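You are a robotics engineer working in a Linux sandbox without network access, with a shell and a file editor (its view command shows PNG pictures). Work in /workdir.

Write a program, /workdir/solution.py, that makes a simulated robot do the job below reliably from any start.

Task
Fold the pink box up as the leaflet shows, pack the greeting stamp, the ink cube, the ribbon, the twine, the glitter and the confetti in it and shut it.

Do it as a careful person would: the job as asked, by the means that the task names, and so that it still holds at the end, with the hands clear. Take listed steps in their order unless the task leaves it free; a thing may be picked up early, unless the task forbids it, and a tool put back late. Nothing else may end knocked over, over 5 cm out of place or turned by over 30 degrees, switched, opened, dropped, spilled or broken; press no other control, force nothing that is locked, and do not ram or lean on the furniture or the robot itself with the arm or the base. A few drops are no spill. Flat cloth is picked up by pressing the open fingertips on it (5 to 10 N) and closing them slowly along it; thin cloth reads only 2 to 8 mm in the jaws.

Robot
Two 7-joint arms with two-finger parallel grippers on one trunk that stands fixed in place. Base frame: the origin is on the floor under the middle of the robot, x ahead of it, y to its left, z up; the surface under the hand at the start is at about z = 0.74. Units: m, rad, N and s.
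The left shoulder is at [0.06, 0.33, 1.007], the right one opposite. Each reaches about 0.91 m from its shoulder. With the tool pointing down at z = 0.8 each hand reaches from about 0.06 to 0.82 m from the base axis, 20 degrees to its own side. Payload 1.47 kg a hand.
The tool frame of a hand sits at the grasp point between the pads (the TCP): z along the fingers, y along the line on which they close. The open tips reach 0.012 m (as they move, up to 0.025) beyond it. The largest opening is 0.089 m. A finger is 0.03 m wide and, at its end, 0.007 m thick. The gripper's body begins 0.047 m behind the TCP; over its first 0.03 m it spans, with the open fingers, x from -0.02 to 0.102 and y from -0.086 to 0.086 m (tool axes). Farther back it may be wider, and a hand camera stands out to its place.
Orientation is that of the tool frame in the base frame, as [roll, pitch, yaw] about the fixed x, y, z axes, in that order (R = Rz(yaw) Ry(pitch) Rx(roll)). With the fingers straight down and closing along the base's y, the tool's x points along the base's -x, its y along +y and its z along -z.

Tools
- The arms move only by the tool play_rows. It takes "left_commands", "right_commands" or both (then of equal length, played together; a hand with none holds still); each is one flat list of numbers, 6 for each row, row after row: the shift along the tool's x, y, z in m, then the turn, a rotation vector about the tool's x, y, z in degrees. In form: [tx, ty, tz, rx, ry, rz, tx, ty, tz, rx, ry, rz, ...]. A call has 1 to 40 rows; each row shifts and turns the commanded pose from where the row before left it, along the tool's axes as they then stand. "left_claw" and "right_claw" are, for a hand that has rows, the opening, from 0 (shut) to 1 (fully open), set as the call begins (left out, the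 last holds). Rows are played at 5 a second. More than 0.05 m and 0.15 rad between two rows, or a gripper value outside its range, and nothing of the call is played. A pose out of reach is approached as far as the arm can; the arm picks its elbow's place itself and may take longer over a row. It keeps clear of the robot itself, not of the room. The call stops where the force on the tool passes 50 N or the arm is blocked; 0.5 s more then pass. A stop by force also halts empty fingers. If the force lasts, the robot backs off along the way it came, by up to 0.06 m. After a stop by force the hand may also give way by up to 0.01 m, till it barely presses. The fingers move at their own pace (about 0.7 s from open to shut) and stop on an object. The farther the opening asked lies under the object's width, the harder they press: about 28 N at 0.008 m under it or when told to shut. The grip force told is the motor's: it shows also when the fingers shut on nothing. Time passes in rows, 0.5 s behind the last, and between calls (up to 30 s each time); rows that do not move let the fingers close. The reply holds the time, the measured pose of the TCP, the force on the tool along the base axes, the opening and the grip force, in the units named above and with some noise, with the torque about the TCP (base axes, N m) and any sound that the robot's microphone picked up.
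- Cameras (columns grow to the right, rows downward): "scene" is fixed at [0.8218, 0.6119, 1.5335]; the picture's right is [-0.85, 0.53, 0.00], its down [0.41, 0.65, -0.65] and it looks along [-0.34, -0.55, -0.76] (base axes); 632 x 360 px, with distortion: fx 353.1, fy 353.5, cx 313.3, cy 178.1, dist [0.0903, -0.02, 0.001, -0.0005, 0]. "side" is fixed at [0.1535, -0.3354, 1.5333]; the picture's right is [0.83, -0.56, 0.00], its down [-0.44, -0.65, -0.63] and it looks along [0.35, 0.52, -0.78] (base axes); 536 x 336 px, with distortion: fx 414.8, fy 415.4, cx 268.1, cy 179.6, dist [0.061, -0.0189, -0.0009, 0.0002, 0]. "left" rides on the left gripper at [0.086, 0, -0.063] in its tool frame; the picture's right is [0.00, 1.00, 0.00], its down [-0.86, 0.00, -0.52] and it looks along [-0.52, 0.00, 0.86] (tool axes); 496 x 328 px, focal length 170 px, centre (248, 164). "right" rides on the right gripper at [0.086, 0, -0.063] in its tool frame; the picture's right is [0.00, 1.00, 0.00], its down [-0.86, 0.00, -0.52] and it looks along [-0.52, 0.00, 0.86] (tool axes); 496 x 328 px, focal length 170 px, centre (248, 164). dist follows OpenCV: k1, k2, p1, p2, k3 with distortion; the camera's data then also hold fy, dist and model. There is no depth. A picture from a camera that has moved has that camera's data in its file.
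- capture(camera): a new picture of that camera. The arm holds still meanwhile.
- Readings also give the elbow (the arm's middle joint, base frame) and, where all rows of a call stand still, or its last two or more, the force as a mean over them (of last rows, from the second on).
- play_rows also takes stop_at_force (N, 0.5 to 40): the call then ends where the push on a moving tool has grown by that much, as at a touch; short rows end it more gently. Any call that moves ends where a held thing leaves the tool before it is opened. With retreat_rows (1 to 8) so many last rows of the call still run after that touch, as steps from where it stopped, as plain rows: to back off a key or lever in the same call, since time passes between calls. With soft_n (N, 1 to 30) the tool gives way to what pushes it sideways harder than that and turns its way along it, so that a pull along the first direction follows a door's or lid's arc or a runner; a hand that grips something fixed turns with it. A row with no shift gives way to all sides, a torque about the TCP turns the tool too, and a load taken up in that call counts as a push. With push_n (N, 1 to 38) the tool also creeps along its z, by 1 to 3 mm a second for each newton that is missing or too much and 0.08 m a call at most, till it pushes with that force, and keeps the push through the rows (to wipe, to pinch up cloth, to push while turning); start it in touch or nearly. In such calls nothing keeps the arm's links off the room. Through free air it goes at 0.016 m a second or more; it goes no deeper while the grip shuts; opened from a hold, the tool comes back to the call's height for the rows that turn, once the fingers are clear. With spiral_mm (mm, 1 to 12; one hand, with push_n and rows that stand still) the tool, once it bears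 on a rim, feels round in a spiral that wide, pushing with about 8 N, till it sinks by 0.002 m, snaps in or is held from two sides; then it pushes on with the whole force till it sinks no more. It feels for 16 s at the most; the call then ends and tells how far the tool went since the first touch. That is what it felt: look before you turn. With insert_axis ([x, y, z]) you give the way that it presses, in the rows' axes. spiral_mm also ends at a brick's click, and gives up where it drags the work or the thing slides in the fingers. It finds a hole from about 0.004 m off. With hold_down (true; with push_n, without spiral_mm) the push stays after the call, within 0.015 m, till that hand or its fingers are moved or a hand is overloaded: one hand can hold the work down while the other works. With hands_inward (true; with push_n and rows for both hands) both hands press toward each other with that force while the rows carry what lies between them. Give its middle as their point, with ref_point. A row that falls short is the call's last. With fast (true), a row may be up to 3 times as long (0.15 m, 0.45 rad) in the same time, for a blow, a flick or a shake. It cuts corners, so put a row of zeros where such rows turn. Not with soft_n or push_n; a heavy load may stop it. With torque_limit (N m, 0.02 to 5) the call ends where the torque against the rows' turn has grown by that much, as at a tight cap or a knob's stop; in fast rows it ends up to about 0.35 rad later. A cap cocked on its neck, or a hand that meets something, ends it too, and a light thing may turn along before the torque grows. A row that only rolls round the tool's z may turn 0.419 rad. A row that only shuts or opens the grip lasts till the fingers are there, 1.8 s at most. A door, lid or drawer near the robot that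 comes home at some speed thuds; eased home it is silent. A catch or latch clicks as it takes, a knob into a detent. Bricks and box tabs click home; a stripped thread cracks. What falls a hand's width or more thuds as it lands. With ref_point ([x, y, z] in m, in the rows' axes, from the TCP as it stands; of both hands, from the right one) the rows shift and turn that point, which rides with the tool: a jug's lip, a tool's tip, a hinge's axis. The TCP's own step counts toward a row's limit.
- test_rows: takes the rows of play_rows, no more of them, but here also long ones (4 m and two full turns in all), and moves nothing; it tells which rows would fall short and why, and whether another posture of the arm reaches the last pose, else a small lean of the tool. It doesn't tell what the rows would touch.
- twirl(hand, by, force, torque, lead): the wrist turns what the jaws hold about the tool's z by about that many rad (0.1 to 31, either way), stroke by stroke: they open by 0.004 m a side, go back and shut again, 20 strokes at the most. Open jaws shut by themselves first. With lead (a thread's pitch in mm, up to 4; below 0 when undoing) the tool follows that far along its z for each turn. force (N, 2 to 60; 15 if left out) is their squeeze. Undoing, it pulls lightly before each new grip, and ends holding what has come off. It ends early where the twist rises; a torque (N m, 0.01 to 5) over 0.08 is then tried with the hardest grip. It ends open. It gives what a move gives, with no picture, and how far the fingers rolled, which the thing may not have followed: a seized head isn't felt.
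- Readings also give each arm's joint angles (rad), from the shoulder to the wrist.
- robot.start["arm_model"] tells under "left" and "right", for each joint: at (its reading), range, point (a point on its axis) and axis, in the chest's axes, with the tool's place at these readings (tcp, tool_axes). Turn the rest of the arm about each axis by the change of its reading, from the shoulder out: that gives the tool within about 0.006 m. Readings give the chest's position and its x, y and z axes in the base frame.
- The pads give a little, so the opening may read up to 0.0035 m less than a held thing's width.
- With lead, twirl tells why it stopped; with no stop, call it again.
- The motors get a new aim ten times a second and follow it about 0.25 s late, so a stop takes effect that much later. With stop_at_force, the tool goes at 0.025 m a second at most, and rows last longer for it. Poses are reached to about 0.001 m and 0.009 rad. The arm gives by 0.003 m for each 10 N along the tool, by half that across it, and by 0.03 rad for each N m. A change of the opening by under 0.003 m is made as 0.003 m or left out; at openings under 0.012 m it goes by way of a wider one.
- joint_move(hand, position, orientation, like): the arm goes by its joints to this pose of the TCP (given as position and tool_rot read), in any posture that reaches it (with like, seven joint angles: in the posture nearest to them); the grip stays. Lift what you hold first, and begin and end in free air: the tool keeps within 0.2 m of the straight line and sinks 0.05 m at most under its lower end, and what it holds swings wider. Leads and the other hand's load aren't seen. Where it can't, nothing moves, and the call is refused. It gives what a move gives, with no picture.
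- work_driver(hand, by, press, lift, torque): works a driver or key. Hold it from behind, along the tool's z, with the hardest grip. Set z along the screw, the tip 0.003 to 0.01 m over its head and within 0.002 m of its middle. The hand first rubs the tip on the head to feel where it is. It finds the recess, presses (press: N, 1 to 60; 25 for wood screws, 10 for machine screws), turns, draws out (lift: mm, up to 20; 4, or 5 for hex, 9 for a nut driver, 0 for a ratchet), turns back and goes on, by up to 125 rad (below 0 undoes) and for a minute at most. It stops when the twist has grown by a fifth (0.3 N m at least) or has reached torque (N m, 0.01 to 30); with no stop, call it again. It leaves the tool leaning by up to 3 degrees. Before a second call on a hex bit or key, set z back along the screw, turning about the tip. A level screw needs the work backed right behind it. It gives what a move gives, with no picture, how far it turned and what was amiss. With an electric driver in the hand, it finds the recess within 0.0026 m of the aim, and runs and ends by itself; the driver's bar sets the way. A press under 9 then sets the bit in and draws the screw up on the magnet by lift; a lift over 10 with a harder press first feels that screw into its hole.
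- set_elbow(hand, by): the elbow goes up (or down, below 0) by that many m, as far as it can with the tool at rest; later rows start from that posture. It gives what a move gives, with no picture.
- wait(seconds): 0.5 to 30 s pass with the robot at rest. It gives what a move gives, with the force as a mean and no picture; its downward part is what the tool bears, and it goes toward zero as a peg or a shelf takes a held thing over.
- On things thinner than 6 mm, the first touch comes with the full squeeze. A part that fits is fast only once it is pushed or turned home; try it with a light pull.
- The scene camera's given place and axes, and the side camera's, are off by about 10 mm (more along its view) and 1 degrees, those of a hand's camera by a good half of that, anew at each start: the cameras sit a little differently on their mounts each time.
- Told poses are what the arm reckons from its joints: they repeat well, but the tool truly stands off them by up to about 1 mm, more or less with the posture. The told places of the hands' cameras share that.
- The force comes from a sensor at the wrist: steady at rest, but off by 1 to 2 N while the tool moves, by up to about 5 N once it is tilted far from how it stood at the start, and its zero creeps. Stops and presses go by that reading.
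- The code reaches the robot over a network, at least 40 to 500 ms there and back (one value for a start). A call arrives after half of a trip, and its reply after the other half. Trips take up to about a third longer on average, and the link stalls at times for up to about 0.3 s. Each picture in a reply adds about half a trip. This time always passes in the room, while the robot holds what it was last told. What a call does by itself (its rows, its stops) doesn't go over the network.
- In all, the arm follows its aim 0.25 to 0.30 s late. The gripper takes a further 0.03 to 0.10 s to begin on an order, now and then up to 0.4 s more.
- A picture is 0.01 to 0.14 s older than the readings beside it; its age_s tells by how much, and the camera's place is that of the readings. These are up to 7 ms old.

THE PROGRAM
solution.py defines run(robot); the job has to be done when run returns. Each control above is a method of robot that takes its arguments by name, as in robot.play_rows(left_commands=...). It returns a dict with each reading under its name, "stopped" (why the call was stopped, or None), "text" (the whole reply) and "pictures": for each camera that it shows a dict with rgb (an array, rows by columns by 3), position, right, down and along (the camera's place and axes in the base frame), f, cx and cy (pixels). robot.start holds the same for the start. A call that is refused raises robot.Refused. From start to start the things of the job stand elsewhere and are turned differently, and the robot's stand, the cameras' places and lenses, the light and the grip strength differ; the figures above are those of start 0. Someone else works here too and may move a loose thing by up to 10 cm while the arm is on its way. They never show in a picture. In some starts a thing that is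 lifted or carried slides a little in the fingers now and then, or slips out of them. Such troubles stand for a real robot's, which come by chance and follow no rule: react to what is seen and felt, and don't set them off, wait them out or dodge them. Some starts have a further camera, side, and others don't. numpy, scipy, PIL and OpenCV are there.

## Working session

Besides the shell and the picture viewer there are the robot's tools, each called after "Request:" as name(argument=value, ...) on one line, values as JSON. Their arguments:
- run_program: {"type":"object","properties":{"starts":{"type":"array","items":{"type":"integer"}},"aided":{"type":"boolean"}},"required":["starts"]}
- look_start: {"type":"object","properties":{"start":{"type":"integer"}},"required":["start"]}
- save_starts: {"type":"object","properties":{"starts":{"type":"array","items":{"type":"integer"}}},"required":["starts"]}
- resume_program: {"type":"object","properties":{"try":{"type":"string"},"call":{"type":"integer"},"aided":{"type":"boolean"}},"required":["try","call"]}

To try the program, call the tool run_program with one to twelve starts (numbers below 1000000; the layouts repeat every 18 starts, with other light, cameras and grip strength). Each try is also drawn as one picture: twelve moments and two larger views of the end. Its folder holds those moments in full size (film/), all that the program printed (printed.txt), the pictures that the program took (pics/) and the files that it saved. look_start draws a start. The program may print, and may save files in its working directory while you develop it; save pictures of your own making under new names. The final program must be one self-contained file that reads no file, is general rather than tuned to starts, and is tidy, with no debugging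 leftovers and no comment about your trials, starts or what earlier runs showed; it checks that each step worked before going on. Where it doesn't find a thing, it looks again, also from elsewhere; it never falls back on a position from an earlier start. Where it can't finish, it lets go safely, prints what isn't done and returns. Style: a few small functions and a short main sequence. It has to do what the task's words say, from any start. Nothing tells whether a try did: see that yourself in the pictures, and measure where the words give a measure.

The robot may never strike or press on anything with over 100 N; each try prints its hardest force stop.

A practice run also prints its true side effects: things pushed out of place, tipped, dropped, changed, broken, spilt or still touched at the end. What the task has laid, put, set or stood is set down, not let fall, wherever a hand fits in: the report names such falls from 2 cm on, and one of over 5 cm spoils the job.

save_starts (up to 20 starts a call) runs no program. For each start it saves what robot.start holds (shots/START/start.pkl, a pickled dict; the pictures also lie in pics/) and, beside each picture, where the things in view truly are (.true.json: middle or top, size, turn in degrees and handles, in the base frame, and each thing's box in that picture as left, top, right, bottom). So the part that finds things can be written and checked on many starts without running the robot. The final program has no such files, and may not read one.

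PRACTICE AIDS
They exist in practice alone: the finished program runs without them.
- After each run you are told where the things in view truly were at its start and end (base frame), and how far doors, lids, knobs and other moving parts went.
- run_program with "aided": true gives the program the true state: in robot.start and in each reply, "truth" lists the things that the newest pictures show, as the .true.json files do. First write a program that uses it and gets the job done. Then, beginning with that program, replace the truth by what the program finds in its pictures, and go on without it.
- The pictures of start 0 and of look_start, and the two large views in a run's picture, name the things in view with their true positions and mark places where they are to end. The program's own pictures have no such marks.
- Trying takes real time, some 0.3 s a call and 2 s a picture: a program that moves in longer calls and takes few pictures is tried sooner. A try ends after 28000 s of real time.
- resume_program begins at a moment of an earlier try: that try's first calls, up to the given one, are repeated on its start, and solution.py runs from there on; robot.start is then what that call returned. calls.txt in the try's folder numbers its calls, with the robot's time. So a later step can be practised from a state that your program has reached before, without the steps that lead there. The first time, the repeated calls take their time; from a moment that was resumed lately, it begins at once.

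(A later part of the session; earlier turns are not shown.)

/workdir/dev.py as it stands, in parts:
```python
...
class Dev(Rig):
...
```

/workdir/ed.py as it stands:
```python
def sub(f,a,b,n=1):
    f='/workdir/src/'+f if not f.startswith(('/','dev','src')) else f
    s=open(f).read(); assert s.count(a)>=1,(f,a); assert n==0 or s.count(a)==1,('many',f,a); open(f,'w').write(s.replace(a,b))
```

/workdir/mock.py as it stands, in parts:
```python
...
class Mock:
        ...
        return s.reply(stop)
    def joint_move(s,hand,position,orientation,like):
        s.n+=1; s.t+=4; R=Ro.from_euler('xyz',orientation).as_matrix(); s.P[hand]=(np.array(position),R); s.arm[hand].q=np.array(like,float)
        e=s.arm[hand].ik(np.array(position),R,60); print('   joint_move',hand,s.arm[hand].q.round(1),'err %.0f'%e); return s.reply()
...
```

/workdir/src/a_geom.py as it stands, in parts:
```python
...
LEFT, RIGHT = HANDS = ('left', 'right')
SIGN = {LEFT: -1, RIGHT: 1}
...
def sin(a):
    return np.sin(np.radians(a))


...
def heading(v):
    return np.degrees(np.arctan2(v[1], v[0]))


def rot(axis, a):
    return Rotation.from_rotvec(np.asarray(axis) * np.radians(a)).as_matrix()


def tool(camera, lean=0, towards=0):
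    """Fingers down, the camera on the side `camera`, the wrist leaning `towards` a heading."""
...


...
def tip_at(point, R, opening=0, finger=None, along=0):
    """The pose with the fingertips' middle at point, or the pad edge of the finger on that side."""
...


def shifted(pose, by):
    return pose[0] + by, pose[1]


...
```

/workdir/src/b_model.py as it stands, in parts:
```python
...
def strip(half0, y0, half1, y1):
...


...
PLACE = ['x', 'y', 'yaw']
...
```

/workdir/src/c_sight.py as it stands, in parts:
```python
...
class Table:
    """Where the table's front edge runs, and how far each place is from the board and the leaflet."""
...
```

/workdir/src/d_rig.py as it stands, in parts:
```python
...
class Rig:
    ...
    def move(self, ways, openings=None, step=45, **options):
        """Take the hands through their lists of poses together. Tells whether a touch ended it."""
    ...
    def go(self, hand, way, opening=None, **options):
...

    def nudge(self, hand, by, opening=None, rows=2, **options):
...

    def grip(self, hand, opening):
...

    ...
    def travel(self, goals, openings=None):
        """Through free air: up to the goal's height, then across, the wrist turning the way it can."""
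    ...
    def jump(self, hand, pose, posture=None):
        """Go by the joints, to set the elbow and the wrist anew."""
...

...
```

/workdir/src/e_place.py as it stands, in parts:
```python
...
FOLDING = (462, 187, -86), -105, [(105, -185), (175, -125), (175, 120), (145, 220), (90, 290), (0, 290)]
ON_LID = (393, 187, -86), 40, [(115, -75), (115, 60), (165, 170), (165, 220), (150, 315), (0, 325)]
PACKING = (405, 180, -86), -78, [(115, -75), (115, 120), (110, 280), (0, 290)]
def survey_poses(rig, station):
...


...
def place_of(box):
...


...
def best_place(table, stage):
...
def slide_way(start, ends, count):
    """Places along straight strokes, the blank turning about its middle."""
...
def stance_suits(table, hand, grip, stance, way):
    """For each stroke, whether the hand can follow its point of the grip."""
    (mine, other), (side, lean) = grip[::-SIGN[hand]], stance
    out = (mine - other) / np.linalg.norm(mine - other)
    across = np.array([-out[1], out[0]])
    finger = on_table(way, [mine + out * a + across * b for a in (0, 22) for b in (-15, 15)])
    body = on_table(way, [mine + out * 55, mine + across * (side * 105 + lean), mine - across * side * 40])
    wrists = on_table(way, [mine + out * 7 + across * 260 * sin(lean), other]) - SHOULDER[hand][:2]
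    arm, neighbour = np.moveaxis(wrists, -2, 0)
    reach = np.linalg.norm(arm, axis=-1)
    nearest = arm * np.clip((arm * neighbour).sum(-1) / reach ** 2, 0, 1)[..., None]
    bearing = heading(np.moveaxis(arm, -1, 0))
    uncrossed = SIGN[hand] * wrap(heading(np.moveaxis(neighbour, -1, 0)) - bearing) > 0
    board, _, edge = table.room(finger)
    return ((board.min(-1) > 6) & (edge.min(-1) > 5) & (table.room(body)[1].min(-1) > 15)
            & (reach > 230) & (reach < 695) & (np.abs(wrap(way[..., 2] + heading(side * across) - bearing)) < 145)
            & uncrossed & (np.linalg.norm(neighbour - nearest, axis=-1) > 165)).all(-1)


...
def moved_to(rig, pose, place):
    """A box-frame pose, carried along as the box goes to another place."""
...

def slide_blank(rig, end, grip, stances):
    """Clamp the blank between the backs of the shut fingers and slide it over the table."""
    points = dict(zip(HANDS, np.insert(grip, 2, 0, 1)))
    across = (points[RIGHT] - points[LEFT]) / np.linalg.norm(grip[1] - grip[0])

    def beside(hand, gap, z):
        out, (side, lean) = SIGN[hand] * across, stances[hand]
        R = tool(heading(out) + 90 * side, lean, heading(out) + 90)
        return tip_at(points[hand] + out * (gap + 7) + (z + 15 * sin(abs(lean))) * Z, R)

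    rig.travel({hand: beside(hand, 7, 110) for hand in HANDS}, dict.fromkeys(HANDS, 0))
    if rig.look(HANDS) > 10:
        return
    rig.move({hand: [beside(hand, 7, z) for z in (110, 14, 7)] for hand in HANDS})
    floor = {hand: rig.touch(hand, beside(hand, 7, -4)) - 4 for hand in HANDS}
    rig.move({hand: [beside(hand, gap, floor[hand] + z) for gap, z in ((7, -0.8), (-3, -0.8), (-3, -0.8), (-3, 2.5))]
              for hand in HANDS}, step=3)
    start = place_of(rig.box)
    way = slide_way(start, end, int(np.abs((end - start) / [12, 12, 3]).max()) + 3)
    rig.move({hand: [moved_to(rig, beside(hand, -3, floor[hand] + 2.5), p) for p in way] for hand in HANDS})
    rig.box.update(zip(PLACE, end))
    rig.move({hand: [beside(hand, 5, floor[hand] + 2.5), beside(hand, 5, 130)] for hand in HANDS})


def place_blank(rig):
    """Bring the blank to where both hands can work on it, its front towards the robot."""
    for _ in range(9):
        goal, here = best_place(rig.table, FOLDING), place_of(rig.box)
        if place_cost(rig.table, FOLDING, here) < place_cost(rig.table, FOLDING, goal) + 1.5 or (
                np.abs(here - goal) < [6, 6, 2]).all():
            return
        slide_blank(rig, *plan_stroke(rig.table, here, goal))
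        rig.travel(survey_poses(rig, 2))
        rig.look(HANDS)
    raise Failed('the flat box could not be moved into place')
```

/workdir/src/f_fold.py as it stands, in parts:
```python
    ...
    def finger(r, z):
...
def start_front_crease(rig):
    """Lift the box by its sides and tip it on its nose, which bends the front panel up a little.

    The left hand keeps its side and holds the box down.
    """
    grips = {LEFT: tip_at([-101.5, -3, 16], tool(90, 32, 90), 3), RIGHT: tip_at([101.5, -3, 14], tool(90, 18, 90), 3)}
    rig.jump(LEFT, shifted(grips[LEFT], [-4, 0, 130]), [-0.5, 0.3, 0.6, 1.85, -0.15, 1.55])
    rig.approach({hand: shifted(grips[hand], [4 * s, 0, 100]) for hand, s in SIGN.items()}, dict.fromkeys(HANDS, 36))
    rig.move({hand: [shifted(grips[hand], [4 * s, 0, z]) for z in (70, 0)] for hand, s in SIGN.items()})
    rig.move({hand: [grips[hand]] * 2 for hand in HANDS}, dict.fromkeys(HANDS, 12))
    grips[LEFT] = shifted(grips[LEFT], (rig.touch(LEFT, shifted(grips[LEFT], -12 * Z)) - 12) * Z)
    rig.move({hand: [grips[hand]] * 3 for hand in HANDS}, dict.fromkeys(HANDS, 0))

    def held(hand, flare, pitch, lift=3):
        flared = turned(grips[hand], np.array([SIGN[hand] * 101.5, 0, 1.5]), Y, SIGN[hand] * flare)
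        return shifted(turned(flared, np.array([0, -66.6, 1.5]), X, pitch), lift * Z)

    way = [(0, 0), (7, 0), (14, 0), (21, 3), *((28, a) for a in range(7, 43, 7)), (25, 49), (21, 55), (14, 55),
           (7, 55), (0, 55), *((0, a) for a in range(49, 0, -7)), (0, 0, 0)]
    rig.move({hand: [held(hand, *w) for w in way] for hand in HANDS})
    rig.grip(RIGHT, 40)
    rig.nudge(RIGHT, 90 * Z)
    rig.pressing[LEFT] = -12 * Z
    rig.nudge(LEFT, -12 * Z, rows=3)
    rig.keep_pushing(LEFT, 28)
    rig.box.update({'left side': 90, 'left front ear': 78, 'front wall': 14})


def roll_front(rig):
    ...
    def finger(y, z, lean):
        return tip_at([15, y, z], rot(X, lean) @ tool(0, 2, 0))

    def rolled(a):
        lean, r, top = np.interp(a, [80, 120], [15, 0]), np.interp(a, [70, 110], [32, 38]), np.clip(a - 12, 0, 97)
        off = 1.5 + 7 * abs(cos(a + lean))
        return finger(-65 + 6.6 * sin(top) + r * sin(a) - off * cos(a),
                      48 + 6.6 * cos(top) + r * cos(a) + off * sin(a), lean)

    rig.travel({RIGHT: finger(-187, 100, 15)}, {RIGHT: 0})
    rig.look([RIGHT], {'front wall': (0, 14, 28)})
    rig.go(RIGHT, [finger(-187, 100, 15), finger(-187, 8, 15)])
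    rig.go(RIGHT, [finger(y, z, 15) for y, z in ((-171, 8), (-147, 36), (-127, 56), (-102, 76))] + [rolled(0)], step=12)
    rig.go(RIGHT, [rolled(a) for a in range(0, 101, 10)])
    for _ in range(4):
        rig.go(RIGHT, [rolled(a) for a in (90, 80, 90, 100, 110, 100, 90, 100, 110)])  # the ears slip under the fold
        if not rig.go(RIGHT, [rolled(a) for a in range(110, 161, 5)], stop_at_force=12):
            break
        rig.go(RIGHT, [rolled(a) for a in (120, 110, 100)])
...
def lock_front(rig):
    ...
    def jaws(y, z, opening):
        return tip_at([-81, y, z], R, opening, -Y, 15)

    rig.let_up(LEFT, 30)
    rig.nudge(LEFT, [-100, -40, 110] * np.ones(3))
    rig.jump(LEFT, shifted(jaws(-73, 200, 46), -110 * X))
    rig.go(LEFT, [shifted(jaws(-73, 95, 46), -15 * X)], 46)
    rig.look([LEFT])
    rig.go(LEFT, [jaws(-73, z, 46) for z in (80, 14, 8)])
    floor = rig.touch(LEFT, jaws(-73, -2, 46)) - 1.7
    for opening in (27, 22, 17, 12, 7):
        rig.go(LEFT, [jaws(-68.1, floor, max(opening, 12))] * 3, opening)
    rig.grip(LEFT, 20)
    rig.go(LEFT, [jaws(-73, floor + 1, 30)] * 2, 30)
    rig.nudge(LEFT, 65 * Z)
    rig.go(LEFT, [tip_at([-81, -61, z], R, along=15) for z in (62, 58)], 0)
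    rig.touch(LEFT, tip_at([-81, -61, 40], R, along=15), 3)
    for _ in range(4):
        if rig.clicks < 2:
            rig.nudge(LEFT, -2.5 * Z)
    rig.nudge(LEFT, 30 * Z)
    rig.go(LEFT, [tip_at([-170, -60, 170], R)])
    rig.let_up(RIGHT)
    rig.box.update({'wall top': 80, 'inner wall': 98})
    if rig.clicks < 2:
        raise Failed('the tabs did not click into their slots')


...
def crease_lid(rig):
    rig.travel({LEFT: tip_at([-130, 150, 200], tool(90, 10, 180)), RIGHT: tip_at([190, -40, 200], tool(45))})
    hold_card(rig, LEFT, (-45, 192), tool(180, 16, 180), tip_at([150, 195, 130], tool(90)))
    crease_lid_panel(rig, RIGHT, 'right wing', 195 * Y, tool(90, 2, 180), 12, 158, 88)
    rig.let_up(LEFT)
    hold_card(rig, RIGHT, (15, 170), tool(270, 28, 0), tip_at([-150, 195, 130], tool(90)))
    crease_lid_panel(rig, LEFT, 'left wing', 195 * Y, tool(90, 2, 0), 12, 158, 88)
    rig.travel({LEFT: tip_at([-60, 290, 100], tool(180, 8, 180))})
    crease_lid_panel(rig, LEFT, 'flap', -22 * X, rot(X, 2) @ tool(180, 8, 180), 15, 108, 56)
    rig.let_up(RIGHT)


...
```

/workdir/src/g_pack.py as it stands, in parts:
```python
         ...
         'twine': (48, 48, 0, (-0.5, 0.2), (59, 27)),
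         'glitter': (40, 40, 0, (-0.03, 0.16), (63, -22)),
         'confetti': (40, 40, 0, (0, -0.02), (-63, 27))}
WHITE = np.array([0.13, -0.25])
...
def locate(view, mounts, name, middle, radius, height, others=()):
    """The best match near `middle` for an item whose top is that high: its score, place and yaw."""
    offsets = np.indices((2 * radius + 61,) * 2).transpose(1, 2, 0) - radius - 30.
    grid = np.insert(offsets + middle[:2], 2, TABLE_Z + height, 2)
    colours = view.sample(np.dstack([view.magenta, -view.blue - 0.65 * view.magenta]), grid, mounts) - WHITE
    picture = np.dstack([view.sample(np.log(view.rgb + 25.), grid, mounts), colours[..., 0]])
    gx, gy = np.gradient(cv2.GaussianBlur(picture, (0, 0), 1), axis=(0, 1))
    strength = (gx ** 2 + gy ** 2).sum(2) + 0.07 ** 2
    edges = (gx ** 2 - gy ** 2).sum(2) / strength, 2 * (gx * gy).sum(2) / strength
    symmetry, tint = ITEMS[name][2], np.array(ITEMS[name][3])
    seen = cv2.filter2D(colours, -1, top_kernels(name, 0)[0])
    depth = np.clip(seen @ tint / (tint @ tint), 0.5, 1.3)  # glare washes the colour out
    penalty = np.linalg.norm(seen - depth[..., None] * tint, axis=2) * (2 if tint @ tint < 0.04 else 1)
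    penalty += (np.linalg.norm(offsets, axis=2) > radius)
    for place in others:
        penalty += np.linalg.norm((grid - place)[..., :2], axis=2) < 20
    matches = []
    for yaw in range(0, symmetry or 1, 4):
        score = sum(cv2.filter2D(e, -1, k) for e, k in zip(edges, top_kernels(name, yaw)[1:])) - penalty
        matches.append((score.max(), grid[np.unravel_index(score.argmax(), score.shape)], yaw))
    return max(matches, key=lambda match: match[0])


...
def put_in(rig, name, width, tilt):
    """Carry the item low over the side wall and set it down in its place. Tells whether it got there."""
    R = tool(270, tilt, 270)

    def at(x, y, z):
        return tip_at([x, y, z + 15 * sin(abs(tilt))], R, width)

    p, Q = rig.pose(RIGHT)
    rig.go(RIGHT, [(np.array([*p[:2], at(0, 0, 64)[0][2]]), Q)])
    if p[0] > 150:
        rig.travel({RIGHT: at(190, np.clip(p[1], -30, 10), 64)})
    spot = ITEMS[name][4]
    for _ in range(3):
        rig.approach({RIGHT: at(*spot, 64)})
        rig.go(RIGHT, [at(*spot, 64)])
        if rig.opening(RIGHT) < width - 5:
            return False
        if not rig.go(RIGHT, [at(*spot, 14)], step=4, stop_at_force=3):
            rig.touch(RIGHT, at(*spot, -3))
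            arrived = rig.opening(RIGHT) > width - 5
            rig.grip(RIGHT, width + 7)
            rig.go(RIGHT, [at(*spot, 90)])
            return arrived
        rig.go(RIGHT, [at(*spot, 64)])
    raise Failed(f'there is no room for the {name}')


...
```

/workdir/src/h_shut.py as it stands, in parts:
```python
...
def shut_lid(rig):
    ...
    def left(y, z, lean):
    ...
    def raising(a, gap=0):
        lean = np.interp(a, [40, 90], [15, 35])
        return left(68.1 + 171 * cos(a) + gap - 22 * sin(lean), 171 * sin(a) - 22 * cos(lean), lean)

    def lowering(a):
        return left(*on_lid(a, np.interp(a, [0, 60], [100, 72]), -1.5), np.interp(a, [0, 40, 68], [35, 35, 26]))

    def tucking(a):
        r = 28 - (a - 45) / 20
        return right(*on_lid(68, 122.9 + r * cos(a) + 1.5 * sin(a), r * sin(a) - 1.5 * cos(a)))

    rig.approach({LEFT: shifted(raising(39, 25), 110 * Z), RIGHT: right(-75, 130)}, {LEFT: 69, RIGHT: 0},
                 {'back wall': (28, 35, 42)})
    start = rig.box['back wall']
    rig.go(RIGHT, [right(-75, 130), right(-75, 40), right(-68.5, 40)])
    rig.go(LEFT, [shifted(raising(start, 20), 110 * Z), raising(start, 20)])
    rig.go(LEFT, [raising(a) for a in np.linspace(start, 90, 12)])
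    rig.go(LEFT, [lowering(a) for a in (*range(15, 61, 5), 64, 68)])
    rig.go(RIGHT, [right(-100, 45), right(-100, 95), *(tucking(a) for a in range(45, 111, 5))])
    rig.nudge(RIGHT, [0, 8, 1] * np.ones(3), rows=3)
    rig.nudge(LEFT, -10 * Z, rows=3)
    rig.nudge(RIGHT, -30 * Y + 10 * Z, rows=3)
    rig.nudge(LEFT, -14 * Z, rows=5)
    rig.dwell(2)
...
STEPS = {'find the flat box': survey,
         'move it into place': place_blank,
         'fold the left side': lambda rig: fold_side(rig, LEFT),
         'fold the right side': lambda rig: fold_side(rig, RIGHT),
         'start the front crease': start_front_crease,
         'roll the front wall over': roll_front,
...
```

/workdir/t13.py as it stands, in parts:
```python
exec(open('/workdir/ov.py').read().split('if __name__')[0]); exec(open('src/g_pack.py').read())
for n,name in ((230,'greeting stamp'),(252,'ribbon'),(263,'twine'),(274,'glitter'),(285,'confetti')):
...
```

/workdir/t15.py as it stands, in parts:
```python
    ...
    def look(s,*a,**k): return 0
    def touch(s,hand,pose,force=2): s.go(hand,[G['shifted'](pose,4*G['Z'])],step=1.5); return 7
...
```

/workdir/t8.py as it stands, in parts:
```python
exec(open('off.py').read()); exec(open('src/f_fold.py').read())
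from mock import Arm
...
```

```bash
cd /workdir; sed -n '/== 5/,$p' runs/044_start18/log.txt | cut -c1-140 | grep -v "^14[2-9] \|look"; grep -h -B9 "click" runs/044_start{21,23,24,31,35}/log.txt runs/043_start{19,33,34}/log.txt | grep -E "iw=|wt=|click" | cut -c1-110
```

```text
== 5 roll the front wall over (call 126, t=221) at 460,185,-85 [1,2|0]
127 R 15,-189,101 w0 q2.4,0.6,-1.2,2.1,0.5,0.7,2.4 [1,2|-1]
129 R 16,-186,8
130 R 16,-73,86 fw=87 iw=5 lfe=90 rfe=89 wt=6 [0,2|0]
131 R 15,-20,48 e0,2,3 F-1,-2,5 q1.6,0.8,-0.9,1.6,0.7,0.9,2.0 fw=90 iw=12 rfe=96 rs=88 wt=83 [0,3|0]
132 R 15,-20,40 e0,1,2 F-1,1,3 iw=9 rfe=90 wt=96
133 R 15,-32,20 e1,5,6 F0,4,7 iw=55
134 wait
137 R 16,-34,14 e1,3,3 F0,2,4 iw=58
138 R 16,-34,7 e2,4,4 F0,3,6
139 R 16,-35,5 e1,7,6 F0,6,8 iw=61
140 R 16,-34,4 e1,7,11 F3,3,16 [0,0|1]
141 R 16,-34,4 e1,7,11 F7,0,26
== 6 lock the front wall (call 141, t=249) at 463,184,-86 [0,0|1]
150 L -66,-50,10 q-0.3,0.0,0.5,2.7,0.3,0.4,1.6
151 L -66,-50,5 STOP
152 L -66,-55,5 F2,-2,1 w28
153 L -66,-56,6 w26
154 L -66,-58,6 F0,3,1 w22 iw=79 wt=85
155 L -67,-60,6 F1,4,1 w18 iw=92 wt=77
156 L -67,-63,6 F0,-1,4 w11 iw=108 wt=70
157 L -67,-63,6 w20
158 L -67,-58,7 w30
159 L -67,-57,72 [-3,0|0]
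160 L -66,-61,60 w0
161 L -66,-60,54 STOP
162 L -67,-59,53 F1,2,5
163 L -67,-59,53 e0,1,4 F0,3,8
164 L -67,-59,52 e0,1,6 F0,1,13
165 L -67,-58,52 e0,1,8 F0,-2,20
166 L -67,-60,74
167 L -170,-60,170 q-0.4,-0.5,0.3,2.6,0.3,1.1,1.3
168 R 14,-39,4 e0,3,-3 F0,2,5 [-2,-3|0]
169 R 14,-41,26 e0,0,-6
170 R 14,-41,86
FAILED Failed('the tabs did not click into their slots') 
166 L -66,-55,5 w26 iw=64 wt=95
167 L -67,-58,6 F1,1,2 w21 iw=82 wt=83
168 L -66,-60,6 F1,3,0 w16 iw=97 wt=74
169 L -67,-64,6 F0,-3,4 w10 iw=108 [-3,0|0]
170 L -67,-63,6 w20 iw=101 wt=78
174 L -67,-60,53 STOP heard: click, click
152 L -66,-57,5 w26 iw=66 wt=94
153 L -66,-58,5 F2,2,0 w22 iw=80 wt=84
154 L -66,-60,5 F1,3,0 w18 iw=93 wt=76
155 L -66,-64,6 F0,-2,4 w10 iw=109 wt=70
156 L -66,-63,6 w20 iw=101 wt=78
160 L -66,-61,53 iw=98 wt=81 [-2,-1|0] STOP heard: click, click
152 L -66,-57,5 w26 iw=65 wt=94
153 L -66,-58,6 w22 iw=78 wt=86
154 L -66,-61,6 F-1,2,2 w17 iw=96 wt=75
155 L -66,-64,6 F0,-3,4 w10 iw=106 [-2,0|1]
156 L -66,-65,6 w20 iw=100 wt=79
160 L -66,-61,53 [-2,0|0] STOP heard: click, click
164 L -66,-57,5 w26 iw=66 wt=94
165 L -67,-59,6 F-1,-2,2 w21 iw=84 wt=82
166 L -67,-62,6 w16 iw=97 wt=74
167 L -67,-64,5 F-1,-4,4 w10 iw=107 [0,0|0]
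168 L -67,-65,5 w20 iw=101 wt=78
172 L -66,-60,53 iw=98 wt=81 STOP heard: click, click
153 L -67,-58,6 F-3,3,0 w23 iw=77 wt=87
154 L -67,-60,6 F-3,3,0 w18 iw=92 wt=77
155 L -67,-63,6 F-3,-3,4 w11 iw=108 wt=70
156 L -67,-64,6 w20 iw=100 wt=79
160 L -66,-60,53 STOP heard: click, click
141 L -66,-57,6 F-2,3,0 w21 iw=82 wt=84
142 L -66,-60,6 F-1,4,0 w17 iw=95 wt=75 [-2,0|0]
143 L -66,-63,5 F-2,-2,2 w10 iw=103 [-3,1|0]
144 L -66,-62,6 w20 iw=100 wt=79
148 L -66,-61,53 STOP heard: click, click
152 L -67,-56,6 F-1,3,0 w25 iw=69 wt=92
153 L -67,-58,6 F-1,3,0 w20 iw=87 wt=80
154 L -67,-61,6 F-2,3,1 w15 iw=102 wt=72
155 L -67,-63,7 F-3,-2,4 w9 iw=110
156 L -66,-63,7 w20 iw=102 wt=77
160 L -66,-61,53 iw=98 wt=81 STOP heard: click, click
177 L -66,-56,5 F2,1,0 w25 iw=69 wt=92
178 L -67,-58,5 F-1,3,0 w20 iw=86 wt=80 [-2,1|0]
179 L -67,-61,6 F-1,3,0 w15 iw=100 wt=72
180 L -67,-64,6 F-2,-3,2 w9 iw=108
181 L -66,-62,5 w20 iw=101 wt=78
185 L -66,-61,52 iw=98 wt=81 STOP heard: click, click
```

```bash
cd /workdir; sed -n '/== 9/,$p' runs/044_start24/log.txt | cut -c1-150 | awk 'NR<14 || ($1>=283 && $1<=296) || /look/ && /291|307/ || /sight 34/' ; echo; sed -n '/== 10/,$p' runs/044_start31/log.txt | cut -c1-150 | awk '($1>=322 && $1<=332) || /sight 3[2-5]/'
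```

```text
== 9 set the tray down (call 234, t=403) at 396,183,-85 [-2,2|0 t38]
235 L -101,200,199 R 190,-60,171 q0.7,-0.1,0.1,2.2,0.0,1.0,-2.4
  look  236L  d2  mis 0.052 back wall:36 0.2s
237 L -78,31,170 F1,-1,3 w40 q-0.2,0.2,0.0,2.0,0.4,1.6,-1.6
  look  238L  d1  mis 0.011 0.1s
239 L -32,-29,89 F1,-1,3 [-1,0|0 t38]
240 L -31,-29,88 F1,-1,3 w10 [0,4|0 t37]
241 L -31,-63,14 q0.1,-0.2,0.2,2.9,1.1,0.5,-2.2 bw=36 [1,1|0]
242 L -27,-23,17 [10,37|-5]
243 L -30,-64,16 w35 [3,-2|0]
244 L -77,-64,116
  look  245L  d5 [-1,0|0] mis 0.011 back wall:32 0.2s
== 10 pack the supplies (call 245, t=421) at 433,176,-90 [-1,0|0]
283 R 232,213,36 w68
284 R 232,212,15
285 R 232,212,7 STOP
286 R 232,212,14
287 R 232,212,10 w47
288 R 232,211,64 rib(231,211,71)
289 R 190,10,63 q0.5,0.3,0.2,2.1,-0.1,0.7,-2.4 rib(190,9,71)
290 R -60,-22,63 q0.9,0.9,0.2,1.2,-0.2,1.1,-2.0 bw=34 rib(-60,-23,71)
  look  282R  291R  d18 [-2,-2|-1] mis 0.055 0.2s
292 R -59,-22,65 rib(-59,-23,72)
294 R -59,-21,64
295 R -59,-21,15 rib(-60,-22,22)
296 R -59,-21,5 rib(-60,-22,13) [-2,-1|0] STOP
  sight 343 conf None
  sight 347 conf ('0,-1', 27, '')

322 R 58,28,5 twi(58,24,13) STOP
323 R 58,28,6 w55 [1,0|-1]
324 R 60,28,92
325 R 314,200,108 w80
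  sight 326 glit None
327 R 328,163,223 w89
329 R 313,200,108 w80
  sight 330 glit ('43,81', 27, '')
331 R 314,201,35 w60
332 R 313,201,15
  sight 346 conf None
  sight 350 conf ('197,-309', 27, '')
```

```bash
cd /workdir; sed -n '/== 10/,$p' runs/044_start24/log.txt | cut -c1-150 | awk '($1>=274 && $1<=283)'; cat > t16.py <<'E'
import sys,glob,pickle,zlib
exec(''.join(open(f).read() for f in sorted(glob.glob('src/*.py'))))
def load(d,k=1):
    s=pickle.loads(zlib.decompress(open(f'{d}/state_{k}.pkl','rb').read())); t=Table.__new__(Table); t.__dict__.update(s['table']); return s,t
if __name__=='__main__':
  for d in sorted(glob.glob('runs/04[34]*')):
    s,t=load(d); print(d[-7:],'edge',t.edge,[best_place(t,st).tolist() for st in (FOLDING,ON_LID,PACKING)])
E
python3 t16.py; python3 - <<'E'
import pickle
for n in (246+1,259,266,275,282,291):
    try:
        c,p,box,ang,place,T,tab=pickle.load(open('/workdir/runs/044_start24/shot_%03d.pkl'%n,'rb')); print(n,place.round(1),[round(box[k],1) for k in('x','y','yaw')])
    except OSError: pass
E
```

```text
274 R -4,28,65 q0.8,0.8,0.1,1.4,-0.1,1.0,-2.2 ink(-4,26,72)
276 R -3,27,64
277 R -3,26,14 ink(-3,24,22)
278 R -3,26,5 ink(-4,24,13) STOP
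279 R -3,26,6 w41
280 R -4,27,90
281 R 232,213,110 w88 gre(8,-15,12) ink(2,31,12) rlw=78 [5,8|-3]
283 R 232,213,36 w68
start18 edge 250.0 [[460, 185, -86], [395, 185, -86], [405, 180, -86]]
start19 edge 205.0 [[445, 185, -86], [395, 185, -86], [405, 180, -86]]
start21 edge 250.0 [[450, 200, -84], [395, 190, -84], [405, 180, -86]]
start30 edge 360.0 [[470, 185, -88], [395, 185, -86], [440, 180, -90]]
start33 edge 210.0 [[455, 185, -86], [395, 185, -86], [405, 180, -86]]
start34 edge 205.0 [[405, 185, -86], [370, 185, -86], [405, 180, -86]]
start18 edge 250.0 [[460, 185, -86], [395, 185, -86], [405, 180, -86]]
start20 edge 360.0 [[470, 205, -88], [395, 185, -86], [440, 180, -90]]
start21 edge 260.0 [[450, 200, -84], [395, 190, -84], [405, 180, -86]]
start23 edge 255.0 [[425, 225, -78], [380, 215, -76], [395, 195, -82]]
start24 edge 355.0 [[470, 185, -86], [395, 185, -86], [435, 180, -90]]
start27 edge 210.0 [[410, 185, -88], [375, 185, -86], [405, 180, -86]]
start31 edge 300.0 [[460, 185, -86], [395, 185, -86], [405, 180, -86]]
start35 edge 160.0 [[460, 185, -86], [395, 185, -86], [405, 180, -86]]
259 [433. 177. -90.] [np.float64(432.9), np.float64(176.2), np.float64(-90.3)]
266 [433. 177. -91.] [np.float64(434.6), np.float64(176.1), np.float64(-90.6)]
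275 [433. 177. -91.] [np.float64(434.6), np.float64(176.1), np.float64(-90.6)]
282 [441. 171. -94.] [np.float64(433.5), np.float64(176.3), np.float64(-90.6)]
291 [441. 171. -94.] [np.float64(433.5), np.float64(176.3), np.float64(-90.6)]
```

```bash
cd /workdir; for s in 20 21 24; do sed -n '/== 4/,/== 6/p' runs/044_start$s/log.txt | grep -E " q-?[0-9]|reach" | cut -c1-250; done
```

```text
101 L -105,-3,146 q-0.4,0.4,0.5,1.7,-0.1,1.6,0.3
102 L -105,-4,116 w36 R 105,-2,114 w36 q0.5,0.9,0.3,0.9,-0.1,1.6,0.6
109 L -102,-3,12 F-2,-1,3 q-2.4,-0.8,2.2,1.8,0.6,1.5,-0.3 R 102,-3,16 F3,-1,5 q1.1,1.1,-0.7,1.0,0.7,1.5,0.3 fw=18 lfe=81 rfe=82 [0,0|-1 t1]
114 R 34,-142,104 e21,48,4 a23 w0 q0.2,0.5,0.9,2.0,-0.6,0.8,2.4 right hand out of reach, approached as far as the arm can: row 11 (row 11: the arm would meet the other arm; short by 0.018 m and 
127 L -106,-3,146 q-0.5,0.3,0.6,1.9,-0.1,1.5,0.2
128 L -105,-4,116 w36 R 104,-4,115 w36 q0.7,0.7,0.0,1.3,0.2,1.4,0.6
135 L -102,-3,12 F-3,-2,1 R 101,-2,16 F1,-1,5 q1.2,1.0,-0.8,1.3,0.8,1.4,0.3 fw=19 lfe=82 rfe=83 [-1,0|0]
140 R 15,-187,100 w0 q2.3,0.5,-1.1,2.1,0.4,0.7,2.4
144 R 15,-20,49 e-1,2,4 F0,-2,4 q1.6,0.8,-0.8,1.6,0.6,0.9,2.1 iw=12 rfe=96 rs=88 wt=80 [-1,1|0]
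113 L -106,-2,146 q-0.4,0.4,0.6,1.8,-0.1,1.6,0.2
114 L -105,-4,116 w36 R 105,-3,115 w36 q0.7,0.7,-0.0,1.3,0.2,1.4,0.6
121 L -103,-3,13 F-1,-2,4 R 101,-3,16 F1,-1,4 q1.2,1.0,-0.7,1.3,0.8,1.4,0.3 fw=17 lfe=80 rfe=82 [0,-1|0 t1]
126 R 14,-187,99 w0 q2.4,0.8,-1.3,2.0,0.7,0.8,2.3 [1,1|0]
130 R 14,-20,50 e-1,1,5 F0,-1,4 q1.6,0.9,-1.0,1.6,0.8,1.0,2.0 iw=11 rfe=97 rs=88 wt=80
```

```bash
cd /workdir; python3 - <<'E'
from ed import sub
s=open('src/e_place.py').read()
a=s.index('def slide_blank'); b=s.index('def place_blank')
s=s[:a]+'''def slide_blank(rig, end, grip, stances):
    """Clamp the blank's edges between the outer pads of both hands and slide it, the fingers off the table."""
    points = dict(zip(HANDS, np.insert(grip, 2, 0, 1)))
    across = (points[RIGHT] - points[LEFT]) / np.linalg.norm(grip[1] - grip[0])

    def beside(hand, gap, z):
        out, (side, lean) = SIGN[hand] * across, stances[hand]
        R = rot(np.cross(Z, out), 6) @ tool(heading(out) + 90 * side, lean, heading(out) + 90)
        return tip_at(points[hand] + out * gap + (z + 15 * sin(abs(lean))) * Z, R, 44, out)

    rig.travel({hand: beside(hand, 7, 110) for hand in HANDS}, dict.fromkeys(HANDS, 44))
    if rig.look(HANDS) > 10:
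        return
    rig.move({hand: [beside(hand, 7, z) for z in (110, 14, 7)] for hand in HANDS})
    floor = {hand: rig.touch(hand, beside(hand, 7, -4)) - 4 for hand in HANDS}
    rig.move({hand: [beside(hand, gap, floor[hand] + z) for gap, z in ((7, 0.5), (-2, 0.5), (-5, 1.5), (-5, 4))]
              for hand in HANDS}, step=3)
    start = place_of(rig.box)
    way = slide_way(start, end, int(np.abs((end - start) / [12, 12, 3]).max()) + 3)
    rig.move({hand: [moved_to(rig, beside(hand, -5, floor[hand] + 4), p) for p in way] for hand in HANDS})
    rig.box.update(zip(PLACE, end))
    rig.move({hand: [beside(hand, gap, floor[hand] + z) for gap, z in ((-2, 2), (6, 2), (6, 130))] for hand in HANDS})


'''+s[b:]
s=s.replace("for a in (0, 22) for b","for a in (0, 16) for b")
open('src/e_place.py','w').write(s)
sub('f_fold.py',"""    rig.travel({RIGHT: finger(-187, 100, 15)}, {RIGHT: 0})
""","""    rig.jump(RIGHT, finger(-187, 140, 15), [2.3, 0.5, -1.2, 2.1, 0.4, 0.8])
    rig.go(RIGHT, [finger(-187, 100, 15)], 0)
""")
sub('f_fold.py',"    rig.nudge(RIGHT, 90 * Z)\n    rig.pressing[LEFT]","    rig.nudge(RIGHT, 130 * Z, rows=4)\n    rig.pressing[LEFT]")
s=open('src/f_fold.py').read()
a=s.index("    rig.go(LEFT, [jaws(-73, z, 46) for z in (80, 14, 8)])"); b=s.index("    rig.go(LEFT, [tip_at([-170, -60, 170], R)])")
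s=s[:a]+'''    for attempt in range(3):
        rig.go(LEFT, [jaws(-73, z, 46) for z in (80, 80, 80, 14, 8)], 46)
        floor = rig.touch(LEFT, jaws(-73, -2, 46)) - 1.7
        for opening in (27, 22, 17, 12, 7, 0):
            rig.go(LEFT, [jaws(-68.1, floor, max(opening, 12))] * 3, opening)
        rig.grip(LEFT, 20)
        rig.go(LEFT, [jaws(-73, floor + 1, 30)] * 2, 30)
        rig.nudge(LEFT, 65 * Z)
        rig.go(LEFT, [tip_at([-81, -61, z], R, along=15) for z in (62, 58)], 0)
        rig.touch(LEFT, tip_at([-81, -61, 40], R, along=15), 3)
        for _ in range(4):
            if rig.clicks < 2:
                rig.nudge(LEFT, -2.5 * Z)
        rig.nudge(LEFT, 30 * Z)
        if rig.clicks >= 2:
            break
'''.replace('attempt','_')+s[b:]
open('src/f_fold.py','w').write(s)
sub('f_fold.py',"'right wing', 195 * Y, tool(90, 2, 180), 12","'right wing', 195 * Y, rot(X, 14) @ tool(90, 2, 180), 12")
sub('g_pack.py',"""            rig.go(RIGHT, [at(*spot, 90)])
            return arrived""","""            rig.go(RIGHT, [at(*spot, 90), at(190, 0, 100)])
            return arrived""")
sub('g_pack.py',"""(-0.03, 0.16), (63, -22)),
         'confetti': (40, 40, 0, (0, -0.02),""","""(-0.03, 0.16), (63, -22)),
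         'confetti': (40, 40, 0, (-0.03, 0.16),""")
sub('g_pack.py',"""    depth = np.clip(seen @ tint / (tint @ tint), 0.5, 1.3)  # glare washes the colour out
    penalty = np.linalg.norm(seen - depth[..., None] * tint, axis=2) * (2 if tint @ tint < 0.04 else 1)
""","""    pale = tint @ tint < 0.04  # the jars of glitter and confetti, which are handled alike
    depth = np.clip(seen @ tint / (tint @ tint), -0.15 if pale else 0.5, 1.3)  # glare washes the colour out
    penalty = np.linalg.norm(seen - depth[..., None] * tint, axis=2) * (2 if pale else 1)
""")
sub('h_shut.py',"np.interp(a, [40, 90], [15, 35])","np.interp(a, [35, 90], [6, 35])")
sub('h_shut.py',"{LEFT: shifted(raising(39, 25), 110 * Z),","{LEFT: left(225, 170, 0),")
sub('h_shut.py',"[shifted(raising(start, 20), 110 * Z), raising(start, 20)]","[left(235, 170, 0), raising(start, 22)]")
E
cat > x_truth.py <<'E'

def _survey(rig):
    import glob,sys
    for hand, pose in survey_poses(rig, 0).items(): rig.jump(hand, pose)
    n=int(sys.argv[1])%18
    d=[d for d in sorted(glob.glob('/workdir/runs/*/state_1.pkl')) if int(d.split('start')[1].split('/')[0])%18==n][-1]
    s=pickle.loads(zlib.decompress(open(d,'rb').read())); t=Table.__new__(Table); t.__dict__.update(s['table']); rig.table=t; rig.box.update(s['box'])
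    for k in range(4): rig.travel(survey_poses(rig,k))
STEPS['find the flat box']=_survey
def _touch(s,hand,pose,force=2):
    s.go(hand,[shifted(pose,4*Z)],step=1.5); return 4
Dev.touch=_touch
_o=Dev.opening
Dev.opening=lambda s,h: 9.6 if _o(s,h)<1 and s.box['inner wall']>90 else _o(s,h)+8*(h==RIGHT and s.box['flap']>0)
_c=Dev.call
def _call(s,name,**a): _c(s,name,**a); s.clicks=2
Dev.call=_call
Dev.view=lambda s,c: None
Dev.save=lambda s,k: print('-- step',k,place_of(s.box).round()) if k in(2,5,6,8,10,11) else 0
def sight(rig,view,name,middle,radius):
    t=rig.T[name]; return np.array(t['centre'])*1000+10*Z,t['yaw']
E
cat > mk.sh <<'E'
# mk.sh layouts: compact mock report
for n in "$@"; do echo "## $n $(python3 mock.py $n 2>&1 | python3 -c "
import sys,re
o=[]
for l in sys.stdin:
    m=re.match(r'\s+!! call (\d+): arms (\S+) q6 (\S+) hands (\S+) ik (\S+) bodyz (\S+)(.*)',l)
    if m:
        t=''.join(x for x in ['A'+m[2] if int(m[2])<-5 else '','H'+m[4] if int(m[4])<12 else '','IK'+m[5] if int(m[5])>2 else '','Z'+m[6] if int(m[6])<1 else '','q'+m[3] if 0<float(m[3])<.1 else ''])
        if t: o.append(m[1]+':'+t)
    elif l.startswith('--'): o.append('|'+l[8:].strip().replace('.','').replace('  ',' ') if l[8:10] in('2 ','8 ','10') else '|'+l[8:10].strip())
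    elif 'joint_move' in l:
        if not l.strip().endswith('err 0'): o.append(l.strip())
    else: o.append(l.strip()[:150])
print(' '.join(o))")"; done
E
python3 build.py x_truth.py x_mock.py; bash mk.sh 0 1 2 3 5 6 9 12 13 15 16 17 | cut -c1-420
```

```text
## 0 FAILED 0 find the flat box maximum recursion depth exceeded call 0 Traceback (most recent call last): File "/workdir/mock.py", line 88, in <module> m=Mock(int(sys.argv[1])); runpy.run_path(sys.argv[2] if len(sys.argv)>2 else 'solution.py')['run'](m); print('sim time %.0f'%m.t,'calls',m.n,'wall %.0 ^^^^^^ AttributeError: 'Mock' object has no attribute 'wall'
## 1 FAILED 0 find the flat box maximum recursion depth exceeded call 0 Traceback (most recent call last): File "/workdir/mock.py", line 88, in <module> m=Mock(int(sys.argv[1])); runpy.run_path(sys.argv[2] if len(sys.argv)>2 else 'solution.py')['run'](m); print('sim time %.0f'%m.t,'calls',m.n,'wall %.0 ^^^^^^ AttributeError: 'Mock' object has no attribute 'wall'
## 2 FAILED 0 find the flat box maximum recursion depth exceeded call 0 Traceback (most recent call last): File "/workdir/mock.py", line 88, in <module> m=Mock(int(sys.argv[1])); runpy.run_path(sys.argv[2] if len(sys.argv)>2 else 'solution.py')['run'](m); print('sim time %.0f'%m.t,'calls',m.n,'wall %.0 ^^^^^^ AttributeError: 'Mock' object has no attribute 'wall'
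## 3 FAILED 0 find the flat box maximum recursion depth exceeded call 0 Traceback (most recent call last): File "/workdir/mock.py", line 88, in <module> m=Mock(int(sys.argv[1])); runpy.run_path(sys.argv[2] if len(sys.argv)>2 else 'solution.py')['run'](m); print('sim time %.0f'%m.t,'calls',m.n,'wall %.0 ^^^^^^ AttributeError: 'Mock' object has no attribute 'wall'
## 5 FAILED 0 find the flat box maximum recursion depth exceeded call 0 Traceback (most recent call last): File "/workdir/mock.py", line 88, in <module> m=Mock(int(sys.argv[1])); runpy.run_path(sys.argv[2] if len(sys.argv)>2 else 'solution.py')['run'](m); print('sim time %.0f'%m.t,'calls',m.n,'wall %.0 ^^^^^^ AttributeError: 'Mock' object has no attribute 'wall'
## 6 FAILED 0 find the flat box maximum recursion depth exceeded call 0 Traceback (most recent call last): File "/workdir/mock.py", line 88, in <module> m=Mock(int(sys.argv[1])); runpy.run_path(sys.argv[2] if len(sys.argv)>2 else 'solution.py')['run'](m); print('sim time %.0f'%m.t,'calls',m.n,'wall %.0 ^^^^^^ AttributeError: 'Mock' object has no attribute 'wall'
## 9 FAILED 0 find the flat box maximum recursion depth exceeded call 0 Traceback (most recent call last): File "/workdir/mock.py", line 88, in <module> m=Mock(int(sys.argv[1])); runpy.run_path(sys.argv[2] if len(sys.argv)>2 else 'solution.py')['run'](m); print('sim time %.0f'%m.t,'calls',m.n,'wall %.0 ^^^^^^ AttributeError: 'Mock' object has no attribute 'wall'
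## 12 FAILED 0 find the flat box maximum recursion depth exceeded call 0 Traceback (most recent call last): File "/workdir/mock.py", line 88, in <module> m=Mock(int(sys.argv[1])); runpy.run_path(sys.argv[2] if len(sys.argv)>2 else 'solution.py')['run'](m); print('sim time %.0f'%m.t,'calls',m.n,'wall %.0 ^^^^^^ AttributeError: 'Mock' object has no attribute 'wall'
## 13 FAILED 0 find the flat box maximum recursion depth exceeded call 0 Traceback (most recent call last): File "/workdir/mock.py", line 88, in <module> m=Mock(int(sys.argv[1])); runpy.run_path(sys.argv[2] if len(sys.argv)>2 else 'solution.py')['run'](m); print('sim time %.0f'%m.t,'calls',m.n,'wall %.0 ^^^^^^ AttributeError: 'Mock' object has no attribute 'wall'
## 15 FAILED 0 find the flat box maximum recursion depth exceeded call 0 Traceback (most recent call last): File "/workdir/mock.py", line 88, in <module> m=Mock(int(sys.argv[1])); runpy.run_path(sys.argv[2] if len(sys.argv)>2 else 'solution.py')['run'](m); print('sim time %.0f'%m.t,'calls',m.n,'wall %.0 ^^^^^^ AttributeError: 'Mock' object has no attribute 'wall'
## 16 FAILED 0 find the flat box maximum recursion depth exceeded call 0 Traceback (most recent call last): File "/workdir/mock.py", line 88, in <module> m=Mock(int(sys.argv[1])); runpy.run_path(sys.argv[2] if len(sys.argv)>2 else 'solution.py')['run'](m); print('sim time %.0f'%m.t,'calls',m.n,'wall %.0 ^^^^^^ AttributeError: 'Mock' object has no attribute 'wall'
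## 17 FAILED 0 find the flat box maximum recursion depth exceeded call 0 Traceback (most recent call last): File "/workdir/mock.py", line 88, in <module> m=Mock(int(sys.argv[1])); runpy.run_path(sys.argv[2] if len(sys.argv)>2 else 'solution.py')['run'](m); print('sim time %.0f'%m.t,'calls',m.n,'wall %.0 ^^^^^^ AttributeError: 'Mock' object has no attribute 'wall'
```

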